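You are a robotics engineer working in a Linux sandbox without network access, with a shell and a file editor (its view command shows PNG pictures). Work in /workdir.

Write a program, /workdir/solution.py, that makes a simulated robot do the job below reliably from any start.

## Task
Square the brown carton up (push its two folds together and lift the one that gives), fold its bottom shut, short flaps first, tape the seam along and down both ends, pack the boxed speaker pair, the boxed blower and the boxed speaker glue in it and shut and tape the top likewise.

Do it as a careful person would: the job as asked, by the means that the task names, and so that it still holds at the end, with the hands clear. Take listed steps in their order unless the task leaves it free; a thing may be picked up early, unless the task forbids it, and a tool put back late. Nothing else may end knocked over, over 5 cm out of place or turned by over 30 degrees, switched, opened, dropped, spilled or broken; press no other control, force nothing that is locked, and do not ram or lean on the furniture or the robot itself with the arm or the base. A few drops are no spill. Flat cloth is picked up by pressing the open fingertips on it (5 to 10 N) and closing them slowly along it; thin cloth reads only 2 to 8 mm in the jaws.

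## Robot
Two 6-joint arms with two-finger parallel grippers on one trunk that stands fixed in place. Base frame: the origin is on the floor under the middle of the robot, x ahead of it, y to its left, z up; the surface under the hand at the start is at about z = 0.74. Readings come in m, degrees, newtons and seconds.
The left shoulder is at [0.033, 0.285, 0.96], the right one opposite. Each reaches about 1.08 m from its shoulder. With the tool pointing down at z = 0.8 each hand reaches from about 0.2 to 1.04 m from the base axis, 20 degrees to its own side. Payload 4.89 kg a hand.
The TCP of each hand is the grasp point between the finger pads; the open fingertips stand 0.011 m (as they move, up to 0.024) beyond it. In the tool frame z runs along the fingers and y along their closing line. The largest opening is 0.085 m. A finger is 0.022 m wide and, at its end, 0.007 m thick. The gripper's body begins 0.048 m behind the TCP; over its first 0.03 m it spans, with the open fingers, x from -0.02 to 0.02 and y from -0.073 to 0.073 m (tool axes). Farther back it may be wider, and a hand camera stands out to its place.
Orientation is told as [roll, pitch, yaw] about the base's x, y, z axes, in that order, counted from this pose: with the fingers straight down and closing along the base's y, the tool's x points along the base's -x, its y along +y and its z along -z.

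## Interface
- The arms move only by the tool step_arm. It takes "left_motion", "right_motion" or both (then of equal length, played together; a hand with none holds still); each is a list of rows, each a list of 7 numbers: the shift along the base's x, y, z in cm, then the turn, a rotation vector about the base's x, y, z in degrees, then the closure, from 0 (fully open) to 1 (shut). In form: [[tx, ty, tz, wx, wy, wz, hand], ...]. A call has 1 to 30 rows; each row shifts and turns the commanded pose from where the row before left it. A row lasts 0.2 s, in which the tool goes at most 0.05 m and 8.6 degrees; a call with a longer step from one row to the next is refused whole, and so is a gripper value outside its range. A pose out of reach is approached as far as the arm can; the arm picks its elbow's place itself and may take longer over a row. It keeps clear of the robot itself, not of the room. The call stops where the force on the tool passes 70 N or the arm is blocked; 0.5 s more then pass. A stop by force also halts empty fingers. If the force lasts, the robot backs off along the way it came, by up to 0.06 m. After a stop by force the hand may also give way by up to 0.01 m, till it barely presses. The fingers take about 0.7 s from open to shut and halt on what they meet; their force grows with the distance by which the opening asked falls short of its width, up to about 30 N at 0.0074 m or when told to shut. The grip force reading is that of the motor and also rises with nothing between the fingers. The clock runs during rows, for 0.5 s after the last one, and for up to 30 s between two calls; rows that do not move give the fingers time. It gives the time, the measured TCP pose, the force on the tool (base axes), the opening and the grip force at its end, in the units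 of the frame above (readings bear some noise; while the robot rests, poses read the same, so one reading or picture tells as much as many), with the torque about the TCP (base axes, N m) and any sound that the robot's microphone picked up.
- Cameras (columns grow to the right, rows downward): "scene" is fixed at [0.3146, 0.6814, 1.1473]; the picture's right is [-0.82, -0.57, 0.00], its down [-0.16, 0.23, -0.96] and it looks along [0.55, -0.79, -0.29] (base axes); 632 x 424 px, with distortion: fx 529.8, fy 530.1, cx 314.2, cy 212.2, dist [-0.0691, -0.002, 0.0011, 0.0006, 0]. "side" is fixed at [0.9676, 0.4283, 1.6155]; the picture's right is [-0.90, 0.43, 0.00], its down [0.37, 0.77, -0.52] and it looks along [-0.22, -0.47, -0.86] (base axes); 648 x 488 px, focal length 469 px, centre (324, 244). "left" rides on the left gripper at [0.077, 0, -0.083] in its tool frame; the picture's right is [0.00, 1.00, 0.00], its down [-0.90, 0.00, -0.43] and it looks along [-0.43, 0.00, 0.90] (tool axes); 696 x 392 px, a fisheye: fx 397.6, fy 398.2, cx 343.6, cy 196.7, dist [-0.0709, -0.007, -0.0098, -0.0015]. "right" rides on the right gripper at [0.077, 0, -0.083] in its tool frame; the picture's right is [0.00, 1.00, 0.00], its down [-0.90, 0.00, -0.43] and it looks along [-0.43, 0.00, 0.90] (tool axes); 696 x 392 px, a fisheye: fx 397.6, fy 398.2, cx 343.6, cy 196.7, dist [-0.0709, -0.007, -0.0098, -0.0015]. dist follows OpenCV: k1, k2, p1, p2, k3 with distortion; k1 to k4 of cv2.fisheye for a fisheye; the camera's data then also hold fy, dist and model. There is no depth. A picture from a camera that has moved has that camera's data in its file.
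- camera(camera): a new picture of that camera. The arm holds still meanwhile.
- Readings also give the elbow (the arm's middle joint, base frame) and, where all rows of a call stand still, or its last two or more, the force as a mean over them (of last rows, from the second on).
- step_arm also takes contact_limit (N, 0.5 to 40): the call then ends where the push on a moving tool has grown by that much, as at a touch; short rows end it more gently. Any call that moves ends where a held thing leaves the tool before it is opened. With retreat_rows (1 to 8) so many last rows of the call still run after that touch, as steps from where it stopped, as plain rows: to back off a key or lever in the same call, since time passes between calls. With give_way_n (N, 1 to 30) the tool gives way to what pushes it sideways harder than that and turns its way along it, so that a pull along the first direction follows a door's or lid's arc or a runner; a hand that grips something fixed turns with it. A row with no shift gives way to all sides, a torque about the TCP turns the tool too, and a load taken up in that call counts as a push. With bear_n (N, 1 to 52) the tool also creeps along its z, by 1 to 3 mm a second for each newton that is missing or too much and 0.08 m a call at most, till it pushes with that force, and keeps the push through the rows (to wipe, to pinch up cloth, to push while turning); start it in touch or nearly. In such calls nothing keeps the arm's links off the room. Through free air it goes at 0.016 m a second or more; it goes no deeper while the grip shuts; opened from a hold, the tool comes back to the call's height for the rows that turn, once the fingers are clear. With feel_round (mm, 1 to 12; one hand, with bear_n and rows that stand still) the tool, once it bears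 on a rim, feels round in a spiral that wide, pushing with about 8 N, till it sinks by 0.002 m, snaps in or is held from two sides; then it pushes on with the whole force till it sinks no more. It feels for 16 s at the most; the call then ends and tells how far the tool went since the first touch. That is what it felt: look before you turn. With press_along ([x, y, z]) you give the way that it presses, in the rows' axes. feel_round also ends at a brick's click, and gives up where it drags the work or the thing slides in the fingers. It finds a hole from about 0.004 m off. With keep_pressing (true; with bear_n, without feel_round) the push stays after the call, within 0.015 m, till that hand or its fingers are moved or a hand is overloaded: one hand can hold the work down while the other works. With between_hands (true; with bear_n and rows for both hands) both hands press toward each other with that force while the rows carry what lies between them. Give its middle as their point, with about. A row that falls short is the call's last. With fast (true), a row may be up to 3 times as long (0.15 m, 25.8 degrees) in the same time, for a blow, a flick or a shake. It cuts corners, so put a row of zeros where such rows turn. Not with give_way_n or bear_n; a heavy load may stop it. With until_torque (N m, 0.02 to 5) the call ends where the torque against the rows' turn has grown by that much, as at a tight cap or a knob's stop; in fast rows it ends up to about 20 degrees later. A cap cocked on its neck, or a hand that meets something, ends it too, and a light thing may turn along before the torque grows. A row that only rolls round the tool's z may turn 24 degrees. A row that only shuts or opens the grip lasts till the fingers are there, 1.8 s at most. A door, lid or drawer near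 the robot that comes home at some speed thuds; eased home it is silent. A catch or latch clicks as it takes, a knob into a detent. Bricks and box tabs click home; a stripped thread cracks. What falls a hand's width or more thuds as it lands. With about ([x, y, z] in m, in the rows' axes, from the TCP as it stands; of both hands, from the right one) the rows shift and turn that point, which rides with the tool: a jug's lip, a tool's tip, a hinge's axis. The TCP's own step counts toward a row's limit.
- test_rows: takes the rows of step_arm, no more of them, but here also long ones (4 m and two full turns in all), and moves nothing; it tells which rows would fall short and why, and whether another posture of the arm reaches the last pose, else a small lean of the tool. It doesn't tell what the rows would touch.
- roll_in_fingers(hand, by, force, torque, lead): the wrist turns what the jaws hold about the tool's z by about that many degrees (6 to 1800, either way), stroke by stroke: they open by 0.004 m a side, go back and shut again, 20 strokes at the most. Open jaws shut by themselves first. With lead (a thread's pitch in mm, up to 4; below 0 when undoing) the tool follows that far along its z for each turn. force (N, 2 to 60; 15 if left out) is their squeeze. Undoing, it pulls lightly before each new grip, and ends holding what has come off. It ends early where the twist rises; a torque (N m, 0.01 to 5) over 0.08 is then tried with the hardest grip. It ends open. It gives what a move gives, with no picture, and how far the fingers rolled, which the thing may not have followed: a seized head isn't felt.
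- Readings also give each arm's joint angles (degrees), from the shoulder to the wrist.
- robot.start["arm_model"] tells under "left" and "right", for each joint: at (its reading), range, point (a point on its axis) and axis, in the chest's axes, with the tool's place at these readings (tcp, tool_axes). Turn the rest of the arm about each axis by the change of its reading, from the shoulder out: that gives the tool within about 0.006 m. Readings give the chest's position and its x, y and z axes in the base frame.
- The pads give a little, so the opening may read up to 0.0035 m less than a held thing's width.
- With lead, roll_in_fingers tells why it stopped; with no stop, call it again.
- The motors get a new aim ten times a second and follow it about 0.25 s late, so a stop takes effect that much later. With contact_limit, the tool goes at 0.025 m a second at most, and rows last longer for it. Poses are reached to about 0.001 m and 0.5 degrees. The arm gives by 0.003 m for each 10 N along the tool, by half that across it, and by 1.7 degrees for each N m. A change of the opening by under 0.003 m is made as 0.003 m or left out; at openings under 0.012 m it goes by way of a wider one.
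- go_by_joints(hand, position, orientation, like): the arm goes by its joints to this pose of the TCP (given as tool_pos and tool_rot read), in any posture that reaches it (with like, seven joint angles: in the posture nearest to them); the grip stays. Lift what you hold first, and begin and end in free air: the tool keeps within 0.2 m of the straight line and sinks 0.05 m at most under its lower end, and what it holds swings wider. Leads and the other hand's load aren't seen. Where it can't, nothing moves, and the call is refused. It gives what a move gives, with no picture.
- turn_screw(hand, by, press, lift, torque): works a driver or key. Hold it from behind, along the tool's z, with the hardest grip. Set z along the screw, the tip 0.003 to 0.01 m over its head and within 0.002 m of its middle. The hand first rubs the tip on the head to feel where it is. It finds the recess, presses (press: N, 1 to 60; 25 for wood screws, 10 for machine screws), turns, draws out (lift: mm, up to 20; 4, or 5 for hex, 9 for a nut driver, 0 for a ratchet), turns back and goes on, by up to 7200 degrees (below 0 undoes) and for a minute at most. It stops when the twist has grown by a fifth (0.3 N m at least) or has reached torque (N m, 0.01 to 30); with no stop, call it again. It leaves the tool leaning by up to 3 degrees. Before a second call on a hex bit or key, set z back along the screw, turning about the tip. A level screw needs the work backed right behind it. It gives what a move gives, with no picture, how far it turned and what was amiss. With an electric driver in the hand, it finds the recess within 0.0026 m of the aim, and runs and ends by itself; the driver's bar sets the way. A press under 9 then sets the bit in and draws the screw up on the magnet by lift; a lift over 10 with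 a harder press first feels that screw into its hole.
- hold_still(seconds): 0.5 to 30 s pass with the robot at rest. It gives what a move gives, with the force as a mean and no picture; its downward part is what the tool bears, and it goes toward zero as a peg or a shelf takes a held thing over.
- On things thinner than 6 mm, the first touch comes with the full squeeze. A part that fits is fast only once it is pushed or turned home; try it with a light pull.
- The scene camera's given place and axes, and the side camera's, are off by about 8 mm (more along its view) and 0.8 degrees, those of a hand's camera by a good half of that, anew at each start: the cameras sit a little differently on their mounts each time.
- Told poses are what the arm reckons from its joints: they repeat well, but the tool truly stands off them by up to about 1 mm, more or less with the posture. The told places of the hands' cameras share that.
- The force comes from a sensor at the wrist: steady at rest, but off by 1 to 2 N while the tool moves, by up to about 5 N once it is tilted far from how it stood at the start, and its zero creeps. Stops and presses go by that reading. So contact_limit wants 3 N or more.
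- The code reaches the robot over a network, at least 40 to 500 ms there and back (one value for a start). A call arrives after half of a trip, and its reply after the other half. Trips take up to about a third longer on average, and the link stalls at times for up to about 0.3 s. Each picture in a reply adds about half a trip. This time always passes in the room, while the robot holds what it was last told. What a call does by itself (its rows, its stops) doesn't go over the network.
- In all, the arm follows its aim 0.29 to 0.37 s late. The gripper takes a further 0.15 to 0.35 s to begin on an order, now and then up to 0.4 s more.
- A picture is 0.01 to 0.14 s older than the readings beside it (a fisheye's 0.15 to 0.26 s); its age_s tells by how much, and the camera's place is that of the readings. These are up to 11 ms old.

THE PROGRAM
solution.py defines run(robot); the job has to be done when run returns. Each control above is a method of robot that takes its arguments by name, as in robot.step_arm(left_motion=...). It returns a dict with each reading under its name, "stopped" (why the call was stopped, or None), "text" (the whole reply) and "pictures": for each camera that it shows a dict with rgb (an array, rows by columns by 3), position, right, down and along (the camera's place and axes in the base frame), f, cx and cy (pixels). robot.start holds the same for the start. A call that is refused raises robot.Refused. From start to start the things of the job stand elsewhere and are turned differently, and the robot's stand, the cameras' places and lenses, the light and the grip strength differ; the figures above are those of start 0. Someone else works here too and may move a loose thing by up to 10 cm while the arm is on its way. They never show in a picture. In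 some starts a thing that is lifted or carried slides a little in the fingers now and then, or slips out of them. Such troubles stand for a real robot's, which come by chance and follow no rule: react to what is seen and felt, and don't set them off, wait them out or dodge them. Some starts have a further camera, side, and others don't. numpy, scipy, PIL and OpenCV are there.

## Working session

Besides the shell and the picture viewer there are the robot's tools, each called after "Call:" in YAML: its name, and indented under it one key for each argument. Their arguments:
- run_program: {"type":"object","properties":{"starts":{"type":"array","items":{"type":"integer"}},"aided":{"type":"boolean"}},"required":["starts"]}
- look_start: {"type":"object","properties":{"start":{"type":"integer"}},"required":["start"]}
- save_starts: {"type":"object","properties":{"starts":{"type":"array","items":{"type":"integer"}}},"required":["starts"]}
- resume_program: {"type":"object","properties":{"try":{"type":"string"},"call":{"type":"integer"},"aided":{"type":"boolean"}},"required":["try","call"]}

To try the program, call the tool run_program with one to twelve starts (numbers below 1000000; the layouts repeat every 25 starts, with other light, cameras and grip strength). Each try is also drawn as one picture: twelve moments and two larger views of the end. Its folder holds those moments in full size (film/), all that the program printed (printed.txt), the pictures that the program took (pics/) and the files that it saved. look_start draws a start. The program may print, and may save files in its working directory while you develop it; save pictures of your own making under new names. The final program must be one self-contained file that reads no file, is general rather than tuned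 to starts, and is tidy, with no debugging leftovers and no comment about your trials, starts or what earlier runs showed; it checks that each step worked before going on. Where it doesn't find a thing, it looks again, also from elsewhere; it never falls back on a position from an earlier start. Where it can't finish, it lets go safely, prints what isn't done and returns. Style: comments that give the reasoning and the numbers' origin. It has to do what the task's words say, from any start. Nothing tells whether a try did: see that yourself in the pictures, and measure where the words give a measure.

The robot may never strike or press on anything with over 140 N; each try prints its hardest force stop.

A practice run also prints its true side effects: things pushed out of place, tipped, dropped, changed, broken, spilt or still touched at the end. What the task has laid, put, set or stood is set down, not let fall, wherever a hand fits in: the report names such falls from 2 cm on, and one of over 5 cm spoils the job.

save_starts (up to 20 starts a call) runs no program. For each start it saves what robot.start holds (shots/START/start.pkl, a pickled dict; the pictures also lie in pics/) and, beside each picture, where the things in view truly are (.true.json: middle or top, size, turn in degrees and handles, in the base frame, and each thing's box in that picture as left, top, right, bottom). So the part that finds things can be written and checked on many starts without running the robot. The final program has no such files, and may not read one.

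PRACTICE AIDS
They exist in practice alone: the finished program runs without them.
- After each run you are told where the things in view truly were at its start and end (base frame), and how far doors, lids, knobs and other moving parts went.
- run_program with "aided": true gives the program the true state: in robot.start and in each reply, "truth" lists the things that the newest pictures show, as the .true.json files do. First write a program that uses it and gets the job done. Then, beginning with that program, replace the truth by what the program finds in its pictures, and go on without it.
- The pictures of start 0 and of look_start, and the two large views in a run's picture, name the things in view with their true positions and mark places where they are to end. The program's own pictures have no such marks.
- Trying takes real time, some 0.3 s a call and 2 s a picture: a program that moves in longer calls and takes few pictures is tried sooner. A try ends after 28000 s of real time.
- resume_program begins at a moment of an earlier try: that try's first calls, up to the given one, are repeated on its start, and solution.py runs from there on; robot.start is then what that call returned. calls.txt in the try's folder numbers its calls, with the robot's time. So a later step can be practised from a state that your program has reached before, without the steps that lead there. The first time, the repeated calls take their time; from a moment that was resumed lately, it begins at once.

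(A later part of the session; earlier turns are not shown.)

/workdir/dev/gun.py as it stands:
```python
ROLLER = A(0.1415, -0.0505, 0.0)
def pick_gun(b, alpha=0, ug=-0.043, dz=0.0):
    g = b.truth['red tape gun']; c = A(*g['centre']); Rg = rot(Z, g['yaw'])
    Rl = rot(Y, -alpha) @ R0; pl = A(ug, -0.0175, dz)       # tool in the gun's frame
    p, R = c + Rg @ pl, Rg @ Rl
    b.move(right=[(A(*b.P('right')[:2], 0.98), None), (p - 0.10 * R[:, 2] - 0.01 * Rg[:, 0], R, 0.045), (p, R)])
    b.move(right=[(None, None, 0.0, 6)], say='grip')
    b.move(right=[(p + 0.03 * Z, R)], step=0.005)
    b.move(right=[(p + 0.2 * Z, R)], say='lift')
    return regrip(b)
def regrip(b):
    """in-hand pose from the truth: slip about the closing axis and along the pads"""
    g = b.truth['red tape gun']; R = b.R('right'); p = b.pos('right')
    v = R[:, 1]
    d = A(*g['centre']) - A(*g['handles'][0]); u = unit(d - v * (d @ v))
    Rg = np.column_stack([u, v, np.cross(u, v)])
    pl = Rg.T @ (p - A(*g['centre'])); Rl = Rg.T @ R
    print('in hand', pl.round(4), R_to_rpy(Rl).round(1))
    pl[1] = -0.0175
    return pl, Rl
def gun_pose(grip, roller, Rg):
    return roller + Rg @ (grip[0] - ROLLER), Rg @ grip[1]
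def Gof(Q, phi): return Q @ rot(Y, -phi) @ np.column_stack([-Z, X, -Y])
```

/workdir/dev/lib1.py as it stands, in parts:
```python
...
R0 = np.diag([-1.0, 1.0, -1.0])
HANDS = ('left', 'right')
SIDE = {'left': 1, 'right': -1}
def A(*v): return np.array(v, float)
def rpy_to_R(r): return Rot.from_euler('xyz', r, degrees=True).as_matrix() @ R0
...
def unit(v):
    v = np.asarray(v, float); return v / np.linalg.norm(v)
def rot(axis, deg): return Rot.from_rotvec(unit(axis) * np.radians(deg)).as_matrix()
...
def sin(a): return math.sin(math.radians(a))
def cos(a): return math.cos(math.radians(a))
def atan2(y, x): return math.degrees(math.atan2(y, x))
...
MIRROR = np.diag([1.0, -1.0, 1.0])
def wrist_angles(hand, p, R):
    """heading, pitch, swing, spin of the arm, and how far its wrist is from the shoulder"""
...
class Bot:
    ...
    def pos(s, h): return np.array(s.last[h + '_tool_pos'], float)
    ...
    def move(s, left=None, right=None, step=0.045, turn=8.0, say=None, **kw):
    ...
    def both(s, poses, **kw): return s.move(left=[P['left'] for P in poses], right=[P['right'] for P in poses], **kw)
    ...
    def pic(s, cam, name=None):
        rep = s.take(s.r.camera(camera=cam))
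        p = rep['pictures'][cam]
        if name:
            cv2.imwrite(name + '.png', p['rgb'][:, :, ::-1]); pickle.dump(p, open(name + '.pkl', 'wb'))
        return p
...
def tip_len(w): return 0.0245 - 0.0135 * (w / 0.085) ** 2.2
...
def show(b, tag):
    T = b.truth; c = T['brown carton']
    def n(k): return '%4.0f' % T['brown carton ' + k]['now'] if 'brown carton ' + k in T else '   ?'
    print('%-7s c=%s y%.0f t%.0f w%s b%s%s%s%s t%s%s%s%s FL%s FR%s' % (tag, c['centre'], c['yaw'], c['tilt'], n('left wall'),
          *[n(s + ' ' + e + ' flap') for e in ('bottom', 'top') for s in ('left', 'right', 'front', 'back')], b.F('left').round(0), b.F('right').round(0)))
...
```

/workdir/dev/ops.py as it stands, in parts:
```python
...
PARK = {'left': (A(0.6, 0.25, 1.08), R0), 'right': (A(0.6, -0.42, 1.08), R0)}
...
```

View /workdir/tmp/w.png

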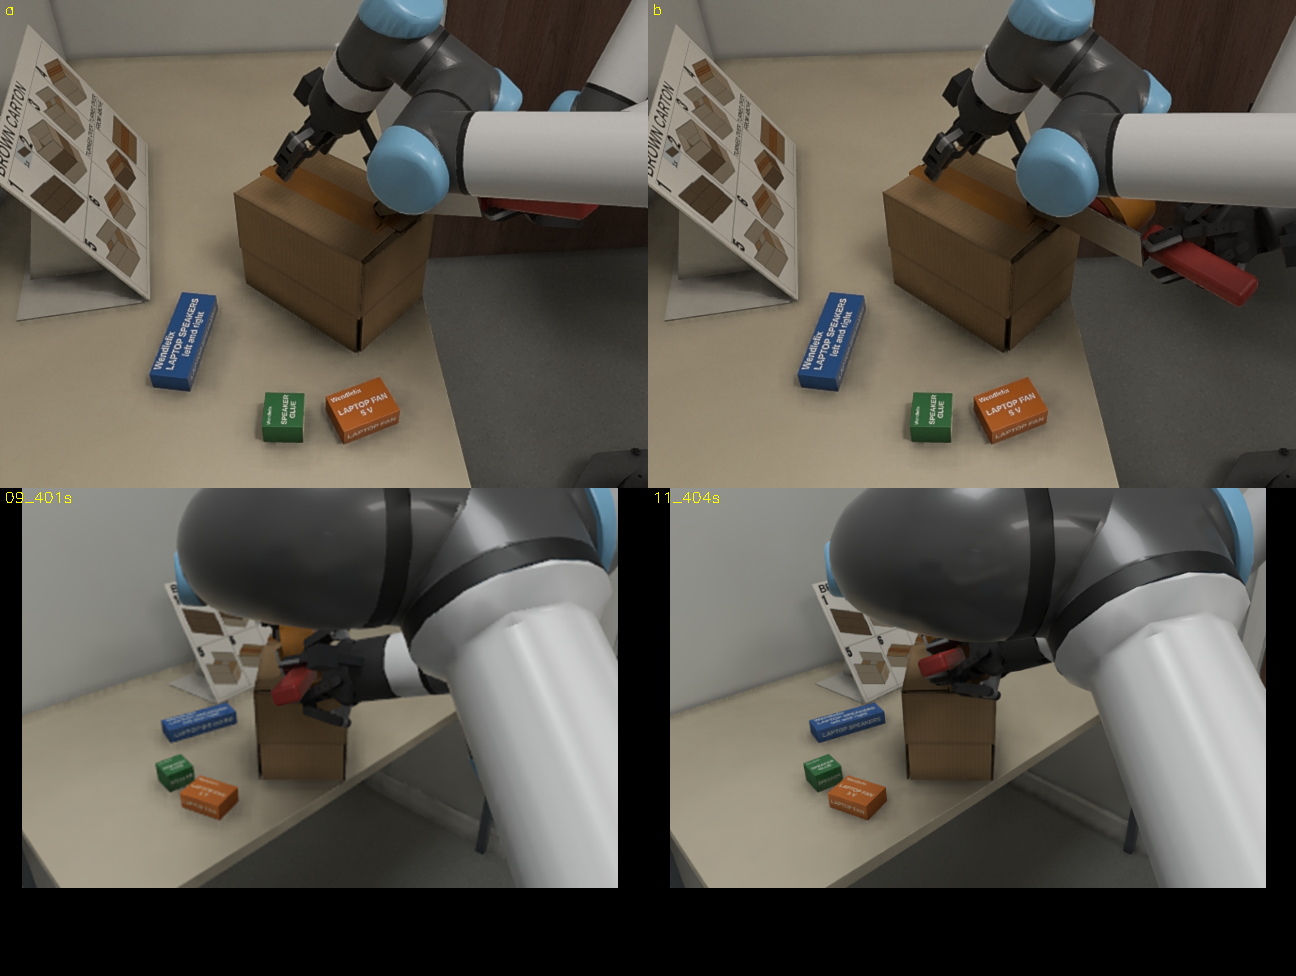

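```bash
cd /workdir && cat dev/kin.py | head -80; python3 - <<'E'
import pickle,numpy as np
s=pickle.load(open('shots/24/start.pkl','rb'))
for k,v in s['arm_model'].items():
    print(k, v if k not in('left','right') else '')
    if k=='right':
        for kk,vv in v.items():
            if isinstance(vv,list) and isinstance(vv[0],dict):
                for j in vv: print('  ',j)
            else: print(' ',kk,vv)
print(s['right_tool_pos'],s['right_elbow'],s['right_joint angles'])
E
```

```text
class Kin:
    """Forward and closed-form inverse kinematics of a UR-type arm, from robot.start['arm_model']."""
    def __init__(s, start, h):
        m = start['arm_model'][h]; idx = [0, 1, 3, 4, 5, 6]
        c = np.array(start['chest position'])
        s.at = np.array(m['at'])[idx]; s.rng = np.array(m['range'])[idx]
        s.pt = np.array(m['point'])[idx] + c; s.ax = np.array([unit(a) for a in np.array(m['axis'])[idx]])
        s.tcp = np.array(m['tcp']) + c; s.Rt = np.array(m['tool_axes']).T
    def fk(s, q, full=False):
        R = np.eye(3); t = np.zeros(3); pts = []; axs = []
        for i in range(6):
            pts.append(R @ s.pt[i] + t); axs.append(R @ s.ax[i])
            Ri = rot(s.ax[i], q[i] - s.at[i])
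            t = R @ (s.pt[i] - Ri @ s.pt[i]) + t; R = R @ Ri
        p = R @ s.tcp + t
        return (p, R @ s.Rt, np.array(pts), np.array(axs)) if full else (p, R @ s.Rt)
    def ik(s, p, R, q0, iters=40):
        q = np.array(q0, float)
        for _ in range(iters):
            p1, R1, pts, axs = s.fk(q, True)
            e = np.r_[p - p1, 0.3 * Rot.from_matrix(R @ R1.T).as_rotvec()]
            if np.linalg.norm(e) < 2e-4: return q, True
            J = np.vstack([np.cross(axs, p1 - pts).T, 0.3 * axs.T])
            dq = np.degrees(np.linalg.solve(J.T @ J + 1e-5 * np.eye(6), J.T @ e))
            q = np.clip(q + dq * min(1, 20 / np.abs(dq).max()), s.rng[:, 0], s.rng[:, 1])
        return q, False
def q6(rep, h): return np.array(rep[h + '_joint angles'])[[0, 1, 3, 4, 5, 6]]
left 
right 
  at [-13.79, 13.23, 0.0, 96.24, 109.5, 89.93, -13.7]
  range [[-170.0, 170.0], [-95.0, 112.0], [0.0, 0.0], [2.0, 164.0], [-66.0, 273.0], [-170.0, 170.0], [-175.0, 175.0]]
  point [[0.06, -0.42, 0.0], [0.0929, -0.286, 0.0], [0.0929, -0.286, 0.0], [0.1561, -0.4364, 0.4137], [0.5151, -0.5245, 0.2831], [0.5453, -0.4011, 0.2831], [0.6425, -0.4249, 0.1831]]
  axis [[0.0, 0.0, 1.0], [0.2383, 0.9712, 0.0], [0.0, 0.0, 0.0], [0.2383, 0.9712, 0.0], [-0.2383, -0.9712, 0.0], [-0.9712, 0.2383, -0.0006], [0.0009, 0.0011, -1.0]]
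  slides [False, False, False, False, False, False, False]
  tcp [0.6427, -0.4247, 0.0411]
  tool_axes [[-1.0, 0.0015, -0.0009], [0.0015, 1.0, 0.0011], [0.0009, 0.0011, -1.0]]
[0.6428, -0.4246, 1.0012] [0.1558, -0.4361, 1.3741] [-13.8, 13.2, 0.0, 96.2, 109.5, 89.9, -13.7]
```

```bash
cd /workdir/dev && cat > model.py <<'E'
exec(open('/workdir/dev/lib1.py').read()); exec(open('/workdir/dev/gun.py').read())
def seg(a, b, r, ds=0.015):
    n = max(2, int(np.linalg.norm(b - a) / ds) + 1)
    return np.c_[a + (b - a) * np.linspace(0, 1, n)[:, None], np.full(n, r)]
def hand_balls(p, R, w=0.0):
    t = tip_len(w); L = []
    for s in (-1, 1):
        for x in (-0.006, 0.006):
            L.append(seg(A(x, s * (w / 2 + 0.0035), t - 0.004), A(x, s * (w / 2 + 0.006), t - 0.035), 0.005, 0.005))
        for x in (-0.01, 0.01):
            L.append(seg(A(x, s * (w / 2 + 0.015), t - 0.048), A(x, s * (0.051 + w * 0.15), -0.063), 0.01, 0.008))
            L.append(seg(A(x, s * (0.051 + w * 0.15), -0.063), A(x, s * 0.025, -0.095), 0.01, 0.008))
    L.append(seg(A(0, 0, -0.095), A(0, 0, -0.297), 0.038))
    L.append(seg(A(-0.035, -0.012, -0.103), A(-0.035, 0.012, -0.103), 0.021))
    L.append(seg(A(0.081, -0.01, -0.101), A(0.081, 0.01, -0.101), 0.022))
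    B = np.vstack(L); B[:, :3] = p + B[:, :3] @ R.T
    return B
def skeleton(hand, p, R):
    if hand == 'left': p, R = MIRROR @ p, MIRROR @ R @ MIRROR
    S = A(0.06, -0.42, 0.96); z = R[:, 2]; w = p - 0.242 * z - S
    head = atan2(w[1], w[0]) - math.degrees(math.asin(min(1, 0.134 / math.hypot(w[0], w[1]))))
    e, n = A(cos(head), sin(head), 0), A(-sin(head), cos(head), 0)
    a = unit(np.cross(z, n)); w1 = w - 0.1 * a
    d = min(0.8169, math.hypot(w1 @ e, w1[2]))
    al = atan2(w1[2], w1 @ e) + math.degrees(math.acos((0.425 ** 2 + d * d - 0.392 ** 2) / (2 * 0.425 * d)))
    el = 0.425 * (cos(al) * e + sin(al) * Z); f = w1 - 0.127 * n
    L = [seg(0.138 * n, el + 0.138 * n, 0.055), seg(el + 0.15 * n, el + 0.01 * n, 0.06), seg(el + 0.007 * n, f, 0.04), seg(f - 0.02 * n, w1, 0.042), seg(w1 - 0.02 * a, w, 0.042)]
    B = np.vstack(L); B[:, :3] += S
    if hand == 'left': B[:, 1] *= -1
    return B
def arm_balls(hand, p, R, w=0.0): return np.vstack([skeleton(hand, p, R), hand_balls(p, R, w)])
def gun_balls(roller, G):
    L = [seg(A(-0.14, -0.0175, 0), A(-0.024, -0.0175, 0), 0.02)]
    for w in (-0.017, 0, 0.017):
        L.append(np.array([[0.035 + 0.043 * cos(a), 0.008 + 0.043 * sin(a), w, 0.012] for a in range(0, 360, 15)]))
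        L.append(seg(A(0.1415, -0.0505, w), A(0.03, -0.034, w), 0.012)); L.append(seg(A(0.125, -0.035, w), A(0.05, 0, w), 0.012))
    B = np.vstack(L); B[:, :3] = roller + (B[:, :3] - ROLLER) @ G.T
    return B
def gap(a, b): return (np.linalg.norm(a[:, None, :3] - b[None, :, :3], axis=2) - a[:, None, 3] - b[None, :, 3]).min()
def box_gap(B, c, Q, half):
    d = np.abs((B[:, :3] - c) @ Q) - half
    return (np.linalg.norm(np.maximum(d, 0), axis=1) + np.minimum(d.max(1), 0) - B[:, 3]).min()
GRIP = (A(-0.055, -0.0175, -0.006), rpy_to_R([0, -35.6, 0]))
E
cat > /tmp/s1.py <<'E'
exec(open('/workdir/dev/model.py').read())
def gunstate(c,Q,x,z,phi):
    G=Gof(Q,phi); r=c+Q@A(x,0,z); p,R=gun_pose(GRIP,r,G)
    return np.vstack([gun_balls(r,G),arm_balls('right',p,R,0.022)]), wrist_angles('right',p,R)
# check with the collision that happened
c = A(0.7315, -0.146, 0.917); Q = rot(Z, -44.1)
R = Q @ rot(Y, -28) @ R0; p=c + Q @ A(0.04, 0, 0.003) - R @ A(0.011, 0, tip_len(.075))
print('was', gap(arm_balls('left',p,R,.075), gunstate(c,Q,-0.085,0.011,60)[0]))
for cx,cy in ((0.72,-0.1),(0.8,-0.1),(0.72,0.0),(0.8,0.0),(0.8,0.07)):
  for psi in (-15,-25,-35,-45):
    out=[]
    for cz in (0.917,0.845):
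        c=A(cx,cy,cz); Q=rot(Z,psi)
        far=[gunstate(c,Q,0.125,-0.06,ph)[1][1] for ph in (-5,-20)]+[gunstate(c,Q,0.12,0.015,-5)[1][1]]
        near=[gunstate(c,Q,*a) for a in ((-0.08,0.012,60),(-0.125,-0.06,60),(-0.125,-0.06,32))]
        best=(-1,)
        for xh in (-0.03,0.0,0.03):
          for lean in (10,20,30,40,50):
            for sp in (90,-90):
              R=Q@rot(X,-lean)@rot(Z,sp)@R0; p=c+Q@A(xh,0.062,0.003)-R@A(0,0,tip_len(.07))
              q,d=wrist_angles('left',p,R)
              if d>0.785 or abs(q[3])>165: continue
              B=arm_balls('left',p,R,.07); g=min(gap(B,n[0]) for n in near)
              if g>best[0]: best=(round(g,3),xh,lean,sp,round(d,3))
        out.append('far %s near spin %s hold %s'%(np.round(far,3),[int(n[1][0][3]) for n in near],tuple(float(x) for x in best)))
    print(cx,cy,psi,' || '.join(out))
E
python3 /tmp/s1.py
```

```text
was -0.02529535831226935
0.72 -0.1 -15 far [0.718 0.794 0.74 ] near spin [107, 108, 117] hold (0.067, 0.03, 50.0, -90.0, 0.707) || far [0.701 0.778 0.715] near spin [107, 108, 117] hold (0.067, 0.03, 50.0, -90.0, 0.697)
0.72 -0.1 -25 far [0.675 0.741 0.697] near spin [113, 115, 130] hold (0.067, 0.03, 50.0, -90.0, 0.759) || far [0.658 0.726 0.672] near spin [113, 115, 130] hold (0.067, 0.03, 50.0, -90.0, 0.748)
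0.72 -0.1 -35 far [0.633 0.688 0.655] near spin [119, 121, 139] hold (0.044, 0.0, 50.0, 90.0, 0.782) || far [0.617 0.673 0.631] near spin [119, 121, 139] hold (0.063, 0.03, 20.0, -90.0, 0.778)
0.72 -0.1 -45 far [0.592 0.635 0.614] near spin [124, 126, 147] hold (0.035, 0.0, 10.0, 90.0, 0.781) || far [0.576 0.622 0.59 ] near spin [124, 126, 147] hold (0.041, 0.0, 20.0, -90.0, 0.775)
0.8 -0.1 -15 far [0.796 0.872 0.814] near spin [106, 107, 116] hold (0.067, 0.03, 50.0, -90.0, 0.783) || far [0.78  0.857 0.792] near spin [106, 107, 116] hold (0.067, 0.03, 50.0, -90.0, 0.774)
0.8 -0.1 -25 far [0.753 0.819 0.772] near spin [112, 113, 128] hold (0.029, -0.03, 50.0, 90.0, 0.777) || far [0.738 0.805 0.75 ] near spin [112, 113, 128] hold (0.029, -0.03, 50.0, 90.0, 0.765)
0.8 -0.1 -35 far [0.712 0.767 0.731] near spin [117, 119, 137] hold (-1.0,) || far [0.697 0.754 0.709] near spin [117, 119, 137] hold (0.023, -0.03, 10.0, 90.0, 0.784)
0.8 -0.1 -45 far [0.671 0.715 0.69 ] near spin [122, 124, 144] hold (-1.0,) || far [0.656 0.703 0.668] near spin [122, 124, 144] hold (-1.0,)
0.72 0.0 -15 far [0.735 0.802 0.754] near spin [111, 113, 126] hold (0.067, 0.03, 50.0, -90.0, 0.684) || far [0.719 0.788 0.731] near spin [111, 113, 126] hold (0.067, 0.03, 50.0, -90.0, 0.672)
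0.72 0.0 -25 far [0.693 0.75  0.713] near spin [117, 118, 136] hold (0.067, 0.03, 50.0, -90.0, 0.736) || far [0.678 0.736 0.69 ] near spin [117, 118, 136] hold (0.067, 0.03, 50.0, -90.0, 0.724)
0.72 0.0 -35 far [0.652 0.698 0.672] near spin [122, 124, 144] hold (0.055, 0.03, 10.0, -90.0, 0.746) || far [0.637 0.685 0.649] near spin [122, 124, 144] hold (0.066, 0.03, 30.0, 90.0, 0.747)
0.72 0.0 -45 far [0.611 0.646 0.633] near spin [127, 129, 151] hold (0.032, 0.0, 10.0, -90.0, 0.736) || far [0.596 0.633 0.609] near spin [127, 129, 151] hold (0.042, 0.0, 30.0, 90.0, 0.752)
0.8 0.0 -15 far [0.811 0.88  0.828] near spin [110, 111, 124] hold (0.067, 0.03, 50.0, -90.0, 0.762) || far [0.797 0.867 0.808] near spin [110, 111, 124] hold (0.067, 0.03, 50.0, -90.0, 0.751)
0.8 0.0 -25 far [0.77  0.828 0.787] near spin [115, 116, 133] hold (0.043, 0.0, 40.0, 90.0, 0.779) || far [0.756 0.816 0.767] near spin [115, 116, 133] hold (0.062, 0.03, 20.0, -90.0, 0.785)
0.8 0.0 -35 far [0.729 0.776 0.746] near spin [120, 121, 141] hold (0.026, -0.03, 30.0, -90.0, 0.782) || far [0.715 0.765 0.726] near spin [120, 121, 141] hold (0.041, 0.0, 20.0, -90.0, 0.782)
0.8 0.0 -45 far [0.688 0.725 0.707] near spin [125, 126, 148] hold (0.003, -0.03, 10.0, -90.0, 0.78) || far [0.675 0.714 0.686] near spin [125, 126, 148] hold (0.025, -0.03, 20.0, -90.0, 0.782)
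0.8 0.07 -15 far [0.83  0.893 0.846] near spin [112, 113, 128] hold (0.067, 0.03, 50.0, -90.0, 0.755) || far [0.816 0.881 0.826] near spin [112, 113, 128] hold (0.067, 0.03, 50.0, -90.0, 0.743)
0.8 0.07 -25 far [0.789 0.842 0.805] near spin [117, 118, 137] hold (0.043, 0.0, 40.0, 90.0, 0.767) || far [0.776 0.831 0.786] near spin [117, 118, 137] hold (0.063, 0.03, 20.0, -90.0, 0.764)
0.8 0.07 -35 far [0.748 0.79  0.765] near spin [121, 123, 144] hold (0.033, 0.0, 10.0, 90.0, 0.765) || far [0.735 0.78  0.745] near spin [121, 123, 144] hold (0.042, 0.0, 30.0, 90.0, 0.778)
0.8 0.07 -45 far [0.707 0.739 0.726] near spin [126, 128, 151] hold (-0.004, -0.03, 10.0, 90.0, 0.757) || far [0.695 0.729 0.706] near spin [126, 128, 151] hold (0.023, -0.03, 10.0, 90.0, 0.739)
```

```bash
cd /workdir && for r in 024 025 026 027; do echo == $r; cut -c1-150 runs/${r}_start24/printed.txt | head -48; done
```

```text
== 024
[37.0, 43.0, 0.0, 110.1, 206.1, 116.7, -38.8] [-12.4, 53.5, 0.0, 62.0, 92.0, 36.8, -175.3] [0.2869, 0.24, 1.2711] [0.3952, -0.487, 1.2128] [ 0.8426 -0
{'stopped': None, 'text': 'every row is in reach', 'every row is in reach': ''}
{'stopped': None, 'text': 'every row is in reach', 'every row is in reach': ''}
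{'stopped': None, 'text': 'every row is in reach', 'every row is in reach': ''}
== 025
S0      c=[0.674, -0.193, 0.866] y-44 t90 w  88 b   2   2   0   0 t   0  -0   0   1 FL[-1.  1.  1.] FR[ 2. -1. -0.]
S20     c=[0.67, -0.185, 0.868] y-46 t89 w  83 b  18  18   0   0 t   0  -0   0   1 FL[-3.  3. -0.] FR[ 4. -4. -1.]
S40     c=[0.664, -0.18, 0.866] y-48 t90 w  81 b  35  33  -3  -3 t   0  -0   0   1 FL[-3.  5.  2.] FR[ 4. -6.  1.]
S60     c=[0.665, -0.181, 0.866] y-49 t90 w  83 b  53  53  -5  -5 t   0  -0   0   1 FL[-3.  5.  5.] FR[ 4. -7.  4.]
S75     c=[0.666, -0.183, 0.866] y-49 t90 w  85 b  68  68  -5  -5 t   0  -0   0   1 FL[-1.  6.  6.] FR[ 2. -7.  6.]
S90     c=[0.668, -0.185, 0.866] y-49 t90 w  87 b  86  88  -1  -2 t   0  -0   0   1 FL[-0.  1.  4.] FR[ 2. -2.  3.]
rel     c=[0.668, -0.185, 0.866] y-49 t90 w  87 b  43  44  -1  -2 t   0  -0   0   1 FL[-0.  0.  0.] FR[ 1. -1. -1.]
O90     c=[0.664, -0.178, 0.866] y-50 t90 w  88 b  87  44  -1  -2 t  -0  -0   0   1 FL[ 0. -0.  3.] FR[-0. -0.  0.]
O110    c=[0.664, -0.178, 0.866] y-50 t90 w  88 b 103  44  -1  -2 t  -0  -0   0   1 FL[-1.  0.  4.] FR[ 0. -1.  0.]
O125    c=[0.663, -0.178, 0.866] y-49 t90 w  88 b 115  44  -1  -2 t  -0  -0   0   1 FL[ 0. -1.  3.] FR[ 0. -0.  0.]
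O135    c=[0.663, -0.178, 0.866] y-49 t90 w  88 b 124  44  -1  -2 t  -0  -0   0   1 FL[ 1. -0.  3.] FR[ 0. -1.  0.]
O145    c=[0.662, -0.177, 0.866] y-49 t90 w  87 b 132  44  -1  -2 t  -0  -0   0   1 FL[ 1. -1.  2.] FR[-0. -0.  0.]
rel     c=[0.661, -0.175, 0.866] y-50 t90 w  87 b  69  44  -1  -1 t  -0  -0   0   1 FL[-0.  0. -1.] FR[-0. -0. -0.]
O90     c=[0.659, -0.175, 0.866] y-50 t90 w  88 b  69  88  -1  -1 t  -0  -0   1   0 FL[-0. -0.  0.] FR[ 1. -1.  3.]
O110    c=[0.659, -0.175, 0.866] y-50 t90 w  88 b  69 111  -1  -1 t  -0  -0   1   0 FL[-0.  0.  0.] FR[-1. -2.  5.]
O125    c=[0.659, -0.175, 0.866] y-50 t90 w  88 b  69 131  -1  -1 t  -0  -0   1   1 FL[-0.  0.  0.] FR[-1.  0.  5.]
O135    c=[0.661, -0.177, 0.868] y-50 t90 w  88 b  69 140  -1  -1 t  -0  -0   1   1 FL[-1. -0.  0.] FR[-1.  0.  4.]
O145    c=[0.666, -0.184, 0.875] y-50 t90 w  87 b  69 144  -1  -1 t  -0  -0   1   1 FL[-0.  0. -0.] FR[-1.  1.  4.]
rel     c=[0.672, -0.194, 0.866] y-50 t90 w  87 b  69  77  -1  -1 t   0  -0   1   1 FL[-0.  0. -0.] FR[-0. -0. -0.]
== 026
L0      c=[0.671, -0.195, 0.866] y-50 t90 w  88 b  69  77   1   1 t   0  -0   1   1 FL[1. 1. 0.] FR[-1. -2. -1.]
L10     c=[0.673, -0.195, 0.867] y-52 t90 w  90 b  69  77   6   8 t   0  -0   1   1 FL[4. 4. 0.] FR[-4. -6. -1.]
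L20     c=[0.675, -0.194, 0.867] y-51 t89 w  90 b  69  77   7   9 t   0  -0   1   1 FL[20. 21. -0.] FR[-20. -22.  -0.]
SHORT left [ 0.776 -0.099  0.992] [ 0.7904 -0.08    0.9928] [array([ 20.559, -15.905,  65.543, -23.086]), np.float64(0.729)] []
Traceback (most recent call last):
  File "solution.py", line 238, in run
    pose = long_flaps(b, centre_of(b) + 0.051 * Z, frame_of(b))
  File "solution.py", line 232, in long_flaps
    b.both([pose(a)], step=0.008); show(b, 'L%d' % a)
    ~~~~~~^^^^^^^^^^^^^^^^^^^^^^^
  File "solution.py", line 106, in both
    def both(s, poses, **kw): return s.move(left=[P['left'] for P in poses], right=[P['right'] for P in poses], **kw)
                                     ~~~~~~^^^^^^^^^^^^^^^^^^^^^^^^^^^^^^^^^^^^^^^^^^^^^^^^^^^^^^^^^^^^^^^^^^^^^^^^^^
  File "solution.py", line 98, in move
    print('SHORT', h, t[j - 1].p.round(3), s.pos(h), [np.round(x, 3) for x in wrist_angles(h, *t[j - 1][:2])], heard(rep)); raise RuntimeError('short'
                                                                                                                            ^^^^^^^^^^^^^^^^^^^^^^^^^^
RuntimeError: short
== 027
down    c=[0.673, -0.194, 0.866] y-50 t90 w  87 b  69 118  -1  -1 t   0  -0   1   1 FL[-0.  1. -0.] FR[-0. -0.  4.]
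w0.041  c=[0.673, -0.197, 0.866] y-49 t90 w  88 b  69 127  -1  -1 t   0  -0   1   1 FL[ 0.  1. -0.] FR[-0. -1.  1.]
STOP stopped in row 4 (right hand): the held thing left the tool; the commanded pose is now the measured one
w0.024  c=[0.671, -0.196, 0.867] y-48 t90 w  88 b  69 144  -1  -1 t   0  -0   1   1 FL[ 0.  0. -0.] FR[-1.  0.  1.]
w0.011  c=[0.673, -0.197, 0.867] y-48 t90 w  88 b  69 165  -1  -1 t   0  -0   1   1 FL[-0.  0.  0.] FR[-0. -0. -0.]
open    c=[0.671, -0.194, 0.866] y-48 t90 w  87 b  69 119  -0  -1 t   0  -0   1   1 FL[ 0.  0. -0.] FR[ 0. -1.  3.]
up      c=[0.673, -0.196, 0.866] y-48 t90 w  87 b  69 106  -0  -1 t   0  -0   1   1 FL[-0.  0. -0.] FR[-0. -1. -0.]
down    c=[0.673, -0.196, 0.866] y-48 t90 w  88 b 117  89  -0  -1 t   0  -0   1   1 FL[-0.  0.  4.] FR[ 0. -0.  0.]
w0.041  c=[0.677, -0.197, 0.867] y-47 t90 w  88 b 127  89   0  -1 t   0  -0   1   1 FL[-0. -0.  0.] FR[0. 0. 0.]
STOP stopped in row 4 (left hand): the held thing left the tool; the commanded pose is now the measured one
w0.024  c=[0.678, -0.198, 0.867] y-46 t90 w  88 b 144  88   0  -1 t   0  -0   1   1 FL[-1.  0.  0.] FR[ 0. -0.  0.]
w0.007  c=[0.675, -0.194, 0.867] y-46 t90 w  88 b 172  88   0  -1 t   0  -0   1   1 FL[-0.  0.  0.] FR[ 0. -0.  0.]
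open    c=[0.679, -0.197, 0.866] y-46 t90 w  89 b 118  88   0  -1 t   0  -0   1   1 FL[-1.  1.  3.] FR[ 0. -0.  0.]
up      c=[0.678, -0.196, 0.866] y-46 t90 w  88 b  92  88   0  -1 t   0  -0   1   1 FL[-0.  0. -0.] FR[ 0. -0.  0.]
L0      c=[0.676, -0.198, 0.867] y-45 t90 w  87 b  92  88   2   1 t   0  -0   1   1 FL[1. 1. 1.] FR[-1. -2. -1.]
L10     c=[0.676, -0.197, 0.868] y-45 t90 w  87 b  92  88   8   8 t   0  -0   1   1 FL[2. 3. 0.] FR[-2. -3. -1.]
L20     c=[0.677, -0.196, 0.869] y-45 t90 w  87 b  92  88  15  17 t   0  -0   1   1 FL[5. 5. 1.] FR[-5. -6. -1.]
L30     c=[0.678, -0.197, 0.87] y-44 t90 w  87 b  92  88  23  26 t   0  -0   1   1 FL[6. 6. 0.] FR[-5. -7. -1.]
L40     c=[0.677, -0.199, 0.866] y-44 t90 w  87 b  92  88  34  32 t   0  -0   1   1 FL[5. 5. 2.] FR[-4. -6. -0.]
L50     c=[0.676, -0.199, 0.866] y-44 t90 w  88 b  92  88  43  41 t   0  -0   1   1 FL[6. 5. 2.] FR[-4. -6.  1.]
L60     c=[0.676, -0.199, 0.866] y-44 t90 w  88 b  92  89  48  47 t   0  -0   1   1 FL[1. 1. 8.] FR[-1. -2.  7.]
L70     c=[0.676, -0.199, 0.866] y-44 t90 w  88 b  92  89  59  57 t   0  -0   1   1 FL[2. 0. 9.] FR[-2. -1.  7.]
L80     c=[0.676, -0.199, 0.866] y-44 t90 w  88 b  92  89  68  67 t   0  -0   1   1 FL[0. 0. 9.] FR[-1.  0.  7.]
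L90     c=[0.676, -0.199, 0.866] y-44 t90 w  88 b  92  89  80  79 t   0  -0   1   1 FL[1. 0. 8.] FR[-1.  0.  6.]
rel     c=[0.676, -0.199, 0.866] y-44 t90 w  88 b  92  89  39  39 t   0  -0   1   1 FL[-0.  0.  1.] FR[ 0. -1. -1.]
```

```bash
cd /workdir/dev && cat >> model.py <<'E'
def flap_gap(B, c, Q, s, a):
    """long flap on side s, folded in by a"""
    Rf = Q @ rot(X, s * a); return box_gap(B, c + Q @ A(0, s * 0.0767, 0) + Rf @ A(0, 0, 0.038), Rf, A(0.11, 0.0015, 0.038))
E
cat > /tmp/s2.py <<'E'
exec(open('/workdir/dev/model.py').read())
import itertools
def tipp(c,Q,loc,R,w,off=A(0,0,0)): return c+Q@A(*loc)-R@(A(0,0,tip_len(w))+off),R,w
for cx in (0.72,0.77):
  c=A(cx,-0.1,0.917); Q=rot(Z,-20); res=[]
  for ly,ll,ls,ry,rl,ro,rs in itertools.product((0.015,0.025),(0,10),(90,-90),(-0.01,-0.025),(0,15),(0,15),(90,-90,180)):
    RL=Q@rot(X,-ll)@rot(Z,ls)@R0; RR=Q@rot(X,rl)@rot(Y,ro)@rot(Z,rs)@R0
    L=tipp(c,Q,(0,ly,-0.008),RL,.085); Rr=tipp(c,Q,(0.075,ry,-0.005),RR,0)
    R0_=tipp(c,Q,(0.13,ry,0.075),Q@rot(X,rl)@rot(Z,rs)@R0,0)
    d=max(wrist_angles('right',*Rr[:2])[1],wrist_angles('right',*R0_[:2])[1]); dl=wrist_angles('left',*L[:2])[1]
    sp=max(abs(wrist_angles('right',*Rr[:2])[0][3]),abs(wrist_angles('left',*L[:2])[0][3]))
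    if d>0.80 or dl>0.80 or sp>170: continue
    BL=arm_balls('left',*L); BR=arm_balls('right',*Rr)
    g=gap(BL,BR); f=min(flap_gap(B,c,Q,s,0) for B in (BL,BR) for s in (1,-1))
    res.append((round(min(g,f*1.5),3),round(g,3),round(f,3),round(d,3),round(dl,3),ly,ll,ls,ry,rl,ro,rs))
  res.sort(reverse=True)
  print(cx); [print(tuple(float(v) for v in r)) for r in res[:8]]
E
python3 /tmp/s2.py
```

```text
0.72
(0.012, 0.012, 0.009, 0.763, 0.739, 0.015, 10.0, -90.0, -0.025, 0.0, 15.0, 90.0)
(0.012, 0.012, 0.009, 0.763, 0.739, 0.015, 10.0, -90.0, -0.025, 0.0, 15.0, -90.0)
(0.011, 0.011, 0.009, 0.726, 0.75, 0.025, 0.0, 90.0, -0.01, 15.0, 15.0, 90.0)
(0.011, 0.011, 0.009, 0.726, 0.75, 0.025, 0.0, -90.0, -0.01, 15.0, 15.0, 90.0)
(0.011, 0.011, 0.009, 0.726, 0.739, 0.015, 10.0, -90.0, -0.01, 15.0, 15.0, 90.0)
(0.01, 0.011, 0.007, 0.726, 0.75, 0.025, 0.0, 90.0, -0.01, 15.0, 15.0, -90.0)
(0.01, 0.011, 0.007, 0.726, 0.75, 0.025, 0.0, -90.0, -0.01, 15.0, 15.0, -90.0)
(0.01, 0.011, 0.007, 0.726, 0.739, 0.015, 10.0, -90.0, -0.01, 15.0, 15.0, -90.0)
0.77
(0.011, 0.011, 0.009, 0.772, 0.789, 0.025, 0.0, 90.0, -0.01, 15.0, 15.0, 90.0)
(0.011, 0.011, 0.009, 0.772, 0.789, 0.025, 0.0, -90.0, -0.01, 15.0, 15.0, 90.0)
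(0.011, 0.011, 0.009, 0.772, 0.78, 0.015, 10.0, -90.0, -0.01, 15.0, 15.0, 90.0)
(0.01, 0.011, 0.007, 0.772, 0.789, 0.025, 0.0, 90.0, -0.01, 15.0, 15.0, -90.0)
(0.01, 0.011, 0.007, 0.772, 0.789, 0.025, 0.0, -90.0, -0.01, 15.0, 15.0, -90.0)
(0.01, 0.011, 0.007, 0.772, 0.78, 0.015, 10.0, -90.0, -0.01, 15.0, 15.0, -90.0)
(0.006, 0.006, 0.009, 0.772, 0.78, 0.015, 10.0, -90.0, -0.01, 15.0, 0.0, 90.0)
(0.005, 0.005, 0.009, 0.772, 0.78, 0.015, 10.0, -90.0, -0.01, 15.0, 0.0, -90.0)
```

```bash
cd /workdir/dev && cat > ops2.py <<'E'
HL, HW = 0.112, 0.0767
def frame(b, like):
    T = b.truth; C = lambda n: A(*T['brown carton' + n]['centre'])
    l, r, f, k = C(' left wall'), C(' right wall'), C(''), C(' back wall')
    d = r - l
    if d @ rot(Z, like) @ X < 0: d = -d
    return (l + r) / 2 + 0.051 * Z, rot(Z, atan2(d[1], d[0]))
def at(c, Q, loc, R, w, off=(0, 0, 0)): return c + Q @ A(*loc) - R @ (A(*off) + A(0, 0, tip_len(w))), R, w
def swivel(b, c0, y0, c1, y1):
    def pose(k, z, w, lift=0.0):
        c = c0 + (c1 - c0) * k + lift * Z; Q = rot(Z, y0 + (y1 - y0) * k)
        return {h: at(c, Q, (-s * HL, 0, z), Q @ rot(X, 0 if s > 0 else 15) @ rot(Z, 90 * s) @ R0, 0.03)[:2] + (w,) for h, s in SIDE.items()}
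    b.both([pose(0, 0.11, 0.04), pose(0, 0.09, 0.04)])
    b.both([pose(0, 0.04, 0.04)], step=0.015)
    b.both([{h: v + (6,) for h, v in pose(0, 0.04, 0.0).items()}]); show(b, 'pinch')
    b.both([pose(0, 0.04, 0.0, 0.004)] + [pose(k, 0.04, 0.0, 0.004) for k in np.linspace(0, 1, 15)[1:]] + [pose(1, 0.04, 0.0)]); show(b, 'turned')
    b.both([{h: v + (4,) for h, v in pose(1, 0.04, 0.03).items()}, pose(1, 0.10, 0.03)], step=0.02); show(b, 'free')
def short_pose(c, Q, h, a, gap=0.0, r=0.052, up=0.0):
    s = SIDE[h]; e = -s
    R = Q @ rot(X, -s * 20) @ rot(Y, e * (10 if s > 0 else 10 * min(1, a / 60))) @ rot(Z, 90 * s) @ R0
    n = 0.0015 + gap + 0.007 * cos(a) + 0.004 * sin(a)
    return at(c, Q, (e * (HL - r * sin(a) + n * cos(a)), -s * 0.009, -0.004 + r * cos(a) + n * sin(a) + up), R, 0.0)
def long_pose(c, Q, h, a, gap=0.0, r=0.06, x=0.0, up=0.0):
    s = SIDE[h]; R = Q @ rot(X, -s * 30) @ R0
    n = 0.0015 + gap + 0.006 * cos(a) + 0.003 * sin(a)
    return at(c, Q, (x, s * (HW - r * sin(a) + n * cos(a)), r * cos(a) + n * sin(a) + up), R, 0.0)
def crease2(b, h, c, Q, depth=0.032):
    s = SIDE[h]; e = -s
    R = Q @ rot(X, 0 if s > 0 else 12) @ rot(Z, 90 * s) @ R0
    def P(w, z, out=0.004): return at(c, Q, (e * (0.1135 + out - w / 2), 0, z), R, w)
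    b.move(**{h: [P(0.058, 0.095), P(0.058, 0.04)]})
    b.move(**{h: [P(0.058, -depth)]}, step=0.012); show(b, 'down')
    for w in (0.04, 0.025, 0.010):
        b.move(**{h: [P(w, -depth, 0.0) + (4,)]}); show(b, 'w%.3f' % b.last[h + '_width'])
    b.move(**{h: [P(0.058, -depth) + (5,)]})
    b.move(**{h: [P(0.058, 0.095)]}, step=0.02); show(b, 'up')
E
cat > e15.py <<'E'
def run(robot):
    b = Bot(robot)
    b.pic('side'); show(b, 'start')
    c, Q = frame(b, -90); print(c, atan2(Q[1, 0], Q[0, 0]), b.pos('left'), b.pos('right'))
    swivel(b, c, atan2(Q[1, 0], Q[0, 0]), A(0.73, -0.11, c[2]), -20)
    b.pic('side', 'a')
    c, Q = frame(b, -20); print(c, atan2(Q[1, 0], Q[0, 0]))
    S = lambda a, **k: {h: short_pose(c, Q, h, a, **k) for h in HANDS}
    b.both([S(0, gap=0.015, up=0.055), S(0, gap=0.015)], step=0.02)
    for a in (0, 20, 40, 60, 80, 100):
        b.both([S(max(0, a - 10)), S(a)], step=0.008); show(b, 'S%d' % a)
    b.pic('side', 'b')
    b.both([S(a) for a in (90, 75, 60, 45)] + [S(45, up=0.07)], step=0.015); show(b, 'rel')
    b.move(right=[PARK['right']])
    crease2(b, 'left', c, Q)
    b.move(left=[PARK['left']])
    b.pic('side', 'c')
E
cat lib1.py cam.py gun.py ops.py ops2.py e15.py > ../solution.py
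cat > /tmp/s3.py <<'E'
exec(open('/workdir/dev/model.py').read()); exec(open('/workdir/dev/ops2.py').read())
for cx in (0.73,0.77):
  c=A(cx,-0.11,0.917);Q=rot(Z,-20)
  for a,k in ((0,dict(gap=0.015,up=0.055)),(0,{}),(40,{}),(80,{}),(100,{})):
    P={h:short_pose(c,Q,h,a,**k) for h in HANDS}; B={h:arm_balls(h,*P[h]) for h in HANDS}
    print(a,round(gap(B['left'],B['right']),3),round(min(flap_gap(x,c,Q,s,0) for x in B.values() for s in (1,-1)),3),[(wrist_angles(h,*P[h][:2])[0].round().tolist(),round(wrist_angles(h,*P[h][:2])[1],3)) for h in HANDS])
  for y in (-90,-55,-20):
    Q=rot(Z,y);P={h: at(c, Q, (-s * HL, 0, 0.11), Q @ rot(X, 0 if s > 0 else 15) @ rot(Z, 90 * s) @ R0, 0.03) for h,s in SIDE.items()}; B={h:arm_balls(h,*P[h]) for h in HANDS}
    print(y,round(gap(B['left'],B['right']),3),[(wrist_angles(h,*P[h][:2])[0].round().tolist(),round(wrist_angles(h,*P[h][:2])[1],3)) for h in HANDS])
E
python3 /tmp/s3.py
```

```text
0 0.15 0.068 [([25.0, -12.0, 71.0, 99.0], 0.615), ([4.0, -8.0, 72.0, 115.0], 0.743)]
0 0.127 0.05 [([25.0, -12.0, 71.0, 99.0], 0.605), ([4.0, -9.0, 72.0, 116.0], 0.711)]
40 0.08 0.048 [([25.0, -12.0, 71.0, 98.0], 0.635), ([4.0, -2.0, 69.0, 114.0], 0.708)]
80 0.041 0.02 [([24.0, -12.0, 71.0, 98.0], 0.647), ([5.0, 1.0, 68.0, 113.0], 0.693)]
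100 0.037 0.0 [([24.0, -12.0, 71.0, 98.0], 0.643), ([5.0, 1.0, 68.0, 113.0], 0.685)]
-90 0.093 [([22.0, -0.0, 90.0, 22.0], 0.755), ([6.0, -15.0, 92.0, -174.0], 0.601)]
-55 0.093 [([26.0, -0.0, 90.0, 61.0], 0.717), ([4.0, -13.0, 82.0, 150.0], 0.663)]
-20 0.085 [([31.0, -0.0, 90.0, 101.0], 0.718), ([6.0, -7.0, 76.0, 116.0], 0.738)]
0 0.15 0.068 [([23.0, -12.0, 71.0, 97.0], 0.645), ([4.0, -8.0, 72.0, 115.0], 0.779)]
0 0.127 0.05 [([23.0, -12.0, 71.0, 97.0], 0.636), ([4.0, -8.0, 72.0, 115.0], 0.748)]
40 0.08 0.048 [([23.0, -12.0, 71.0, 97.0], 0.666), ([4.0, -2.0, 69.0, 113.0], 0.745)]
80 0.041 0.02 [([23.0, -12.0, 71.0, 97.0], 0.679), ([5.0, 1.0, 68.0, 113.0], 0.73)]
100 0.037 0.0 [([23.0, -12.0, 71.0, 97.0], 0.675), ([5.0, 1.0, 68.0, 113.0], 0.723)]
-90 0.093 [([21.0, -0.0, 90.0, 21.0], 0.787), ([6.0, -15.0, 91.0, -175.0], 0.635)]
-55 0.093 [([24.0, -0.0, 90.0, 59.0], 0.747), ([4.0, -13.0, 82.0, 149.0], 0.698)]
-20 0.084 [([29.0, -0.0, 90.0, 99.0], 0.746), ([5.0, -7.0, 76.0, 116.0], 0.774)]
```

```bash
cd /workdir/dev && sed -i 's/R = Q @ rot(X, -s \* 20) @ rot(Y, e/R = Q @ rot(X, -s * 15) @ rot(Y, e/' ops2.py && sed -i 's/Q @ rot(X, 0 if s > 0 else 15) @ rot(Z, 90 \* s) @ R0, 0.03)/Q @ rot(X, 0 if s > 0 else 15) @ rot(Z, 90) @ R0, 0.03)/' ops2.py && sed -i 's/b.move(\*\*{h: \[P(0.058, 0.095), P(0.058, 0.04)\]})/b.move(**{h: [P(0.048, 0.095), P(0.048, 0.06)]})/; s/b.move(\*\*{h: \[P(0.058, -depth)\]}, step=0.012)/b.move(**{h: [P(0.048, -depth)]}, step=0.012)/; s/for w in (0.04, 0.025, 0.010)/for w in (0.03, 0.010, 0.010)/' ops2.py && python3 /tmp/s3.py | head -5 && cat lib1.py cam.py gun.py ops.py ops2.py e15.py > ../solution.py
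```

```text
0 0.146 0.068 [([27.0, -12.0, 77.0, 100.0], 0.625), ([5.0, -7.0, 76.0, 116.0], 0.758)]
0 0.122 0.054 [([27.0, -12.0, 77.0, 99.0], 0.614), ([6.0, -7.0, 77.0, 117.0], 0.726)]
40 0.077 0.053 [([26.0, -12.0, 76.0, 99.0], 0.643), ([6.0, -0.0, 74.0, 115.0], 0.723)]
80 0.035 0.028 [([26.0, -12.0, 76.0, 99.0], 0.655), ([6.0, 3.0, 72.0, 115.0], 0.708)]
100 0.031 0.01 [([26.0, -12.0, 76.0, 99.0], 0.651), ([6.0, 3.0, 72.0, 115.0], 0.7)]
```

Call:
resume_program:
  try: "019_start24"
  call: 85
  aided: true

```text
start 24: the program ran to its end; ended at 230 s after 26 calls; force stops 0; side effects: none; picture: runs/032_start24/film.png
truly, at the start (base frame, m): brown carton middle [0.704, -0.16, 0.742], turned -90.0 degrees; boxed speaker pair middle [0.946, -0.048, 0.755], turned -102.0 degrees; brown carton inside top [0.659, -0.16, 0.818], turned -90.0 degrees; boxed blower middle [0.713, 0.082, 0.755], turned -160.0 degrees; boxed speaker glue middle [0.812, 0.091, 0.758], turned -96.0 degrees; brown carton right bottom flap middle [0.619, -0.345, 0.744], turned to -0.0 degrees (shut 90.0, open 0.0); brown carton back bottom flap middle [0.615, -0.31, 0.751], turned to 0.0 degrees (shut 90.0, open 0.0); brown carton back wall middle [0.704, -0.31, 0.751], turned to 178.0 degrees (shut 90.0, open 0.0); brown carton back top flap middle [0.793, -0.31, 0.751], turned to 0.0 degrees (shut 90.0, open 0.0); red tape gun middle [0.818, -0.589, 0.769], turned 13.0 degrees; brown carton front bottom flap middle [0.615, -0.16, 0.742], turned to 0.0 degrees (shut 90.0, open 0.0); brown carton left bottom flap middle [0.619, -0.125, 0.748], turned to 0.0 degrees (shut 90.0, open 0.0); brown carton left wall middle [0.704, -0.125, 0.748], turned to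 2.0 degrees (shut 90.0, open 0.0); brown carton front top flap middle [0.793, -0.16, 0.742], turned to 0.0 degrees (shut 90.0, open 0.0); brown carton left top flap middle [0.789, -0.125, 0.748], turned to 0.0 degrees (shut 90.0, open 0.0)
truly, at the end (base frame, m): brown carton middle [0.71, -0.18, 0.866], turned -18.0 degrees; boxed speaker pair middle [0.946, -0.048, 0.755], turned -102.0 degrees; brown carton inside top [0.734, -0.107, 0.911], turned -18.0 degrees; boxed blower middle [0.713, 0.085, 0.755], turned -161.0 degrees; boxed speaker glue middle [0.812, 0.091, 0.758], turned -96.0 degrees; brown carton front bottom flap middle [0.71, -0.18, 0.955], turned to 0.5 degrees (shut 90.0, open 0.0); brown carton back bottom flap middle [0.761, -0.035, 0.955], turned to 0.0 degrees (shut 90.0, open 0.0); brown carton left bottom flap middle [0.665, -0.086, 0.91], turned to 95.2 degrees (shut 90.0, open 0.0); brown carton right bottom flap middle [0.814, -0.133, 0.938], turned to 49.6 degrees (shut 90.0, open 0.0); brown carton left wall middle [0.629, -0.073, 0.866], turned to 88.7 degrees (shut 90.0, open 0.0); brown carton back wall middle [0.761, -0.035, 0.866], turned to 91.3 degrees (shut 90.0, open 0.0); brown carton front top flap middle [0.71, -0.18, 0.778], turned to 0.7 degrees (shut 90.0, open 0.0); brown carton right wall middle [0.842, -0.142, 0.866], turned to 88.7 degrees (shut 90.0, open 0.0); red tape gun middle [0.818, -0.589, 0.769], turned 13.0 degrees; brown carton left top flap middle [0.629, -0.073, 0.782], turned to 0.0 degrees (shut 90.0, open 0.0); brown carton back top flap middle [0.761, -0.036, 0.778], turned to 0.3 degrees (shut 90.0, open 0.0)
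truly, parts that move: brown carton right bottom flap turns from 90 (shut) to 0 (open) degrees: -0 at the start, -0 to 98.5 on the way, 49.6 at the end; brown carton back bottom flap turns from 90 (shut) to 0 (open) degrees: 0 at the start, 0 to 0 on the way, 0 at the end; brown carton back wall turns from 90 (shut) to 0 (open) degrees: 178 at the start, 45 to 178 on the way, 91.3 at the end; brown carton back top flap turns from 90 (shut) to 0 (open) degrees: 0 at the start, 0 to 0.7 on the way, 0.3 at the end; brown carton front bottom flap turns from 90 (shut) to 0 (open) degrees: 0 at the start, 0 to 0.5 on the way, 0.5 at the end; brown carton left bottom flap turns from 90 (shut) to 0 (open) degrees: 0 at the start, 0 to 168.8 on the way, 95.2 at the end; brown carton left wall turns from 90 (shut) to 0 (open) degrees: 2 at the start, 2 to 135 on the way, 88.7 at the end; brown carton front top flap turns from 90 (shut) to 0 (open) degrees: 0 at the start, 0 to 0.8 on the way, 0.7 at the end
start   c=[0.643, -0.149, 0.866] y-90 t90 w  89 b   0  -0   0   0 t   0  -0   0   0 FL[0. 1. 2.] FR[1. 0. 1.]
[ 0.7205 -0.149   0.917 ] -89.74421696926073 [0.7203 0.0644 1.0212] [ 0.7201 -0.3633  1.0212]
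pinch   c=[0.643, -0.149, 0.866] y-90 t90 w  90 b   0   0   0   0 t   0  -0   0   0 FL[-1.  0.  0.] FR[-0. -2. -1.]
turned  c=[0.703, -0.183, 0.867] y-20 t90 w  89 b   0   0   0   0 t   0  -0   0   0 FL[-0.  0. -0.] FR[ 0. -1.  0.]
free    c=[0.703, -0.183, 0.866] y-20 t90 w  89 b  -0   0   0   0 t   0  -0   0   0 FL[-0.  0.  0.] FR[ 0. -1. -1.]
[ 0.73   -0.1105  0.917 ] -19.653824058053313
S0      c=[0.702, -0.183, 0.867] y-20 t90 w  89 b   4   4   0   0 t   0  -0   0   0 FL[-2.  0. -0.] FR[ 2. -2.  0.]
S20     c=[0.702, -0.184, 0.87] y-20 t90 w  88 b  20  20   0   0 t   0  -0   0   0 FL[-4.  1.  1.] FR[ 4. -3. -1.]
S40     c=[0.699, -0.182, 0.866] y-20 t90 w  88 b  38  33   0   0 t   0  -0   0   1 FL[-5.  1.  2.] FR[ 5. -2.  0.]
S60     c=[0.699, -0.182, 0.866] y-21 t90 w  88 b  57  51   0   0 t   0  -0   0   1 FL[-4.  1.  3.] FR[ 5. -2.  3.]
S80     c=[0.699, -0.182, 0.866] y-21 t90 w  89 b  77  74   0   0 t   0  -0   0   1 FL[-2.  0.  4.] FR[ 4. -2.  4.]
S100    c=[0.699, -0.182, 0.866] y-21 t90 w  89 b  98  98   0   0 t   0  -0   0   0 FL[-2.  0.  4.] FR[ 2. -0.  5.]
rel     c=[0.699, -0.182, 0.866] y-21 t90 w  89 b  50  50   0   0 t   0  -0   0   0 FL[0. 0. 0.] FR[ 0. -0.  1.]
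down    c=[0.703, -0.184, 0.866] y-20 t90 w  89 b 124  50   0   0 t   0  -0   1   0 FL[0. 1. 4.] FR[-1. -1.  0.]
w0.031  c=[0.706, -0.182, 0.866] y-18 t90 w  89 b 136  50   0   0 t   0  -0   1   0 FL[ 0. -0.  2.] FR[-0. -0.  0.]
w0.009  c=[0.707, -0.181, 0.867] y-18 t90 w  88 b 169  50   0   0 t   0  -0   1   0 FL[ 0.  0. -0.] FR[-0. -0.  0.]
w0.009  c=[0.707, -0.181, 0.867] y-18 t90 w  88 b 169  50   0   0 t   0  -0   1   0 FL[-0.  0. -0.] FR[-0. -0.  0.]
up      c=[0.71, -0.18, 0.866] y-18 t90 w  89 b  95  50   0   0 t   0  -0   1   0 FL[-0. -0. -0.] FR[-0. -0.  0.]
```

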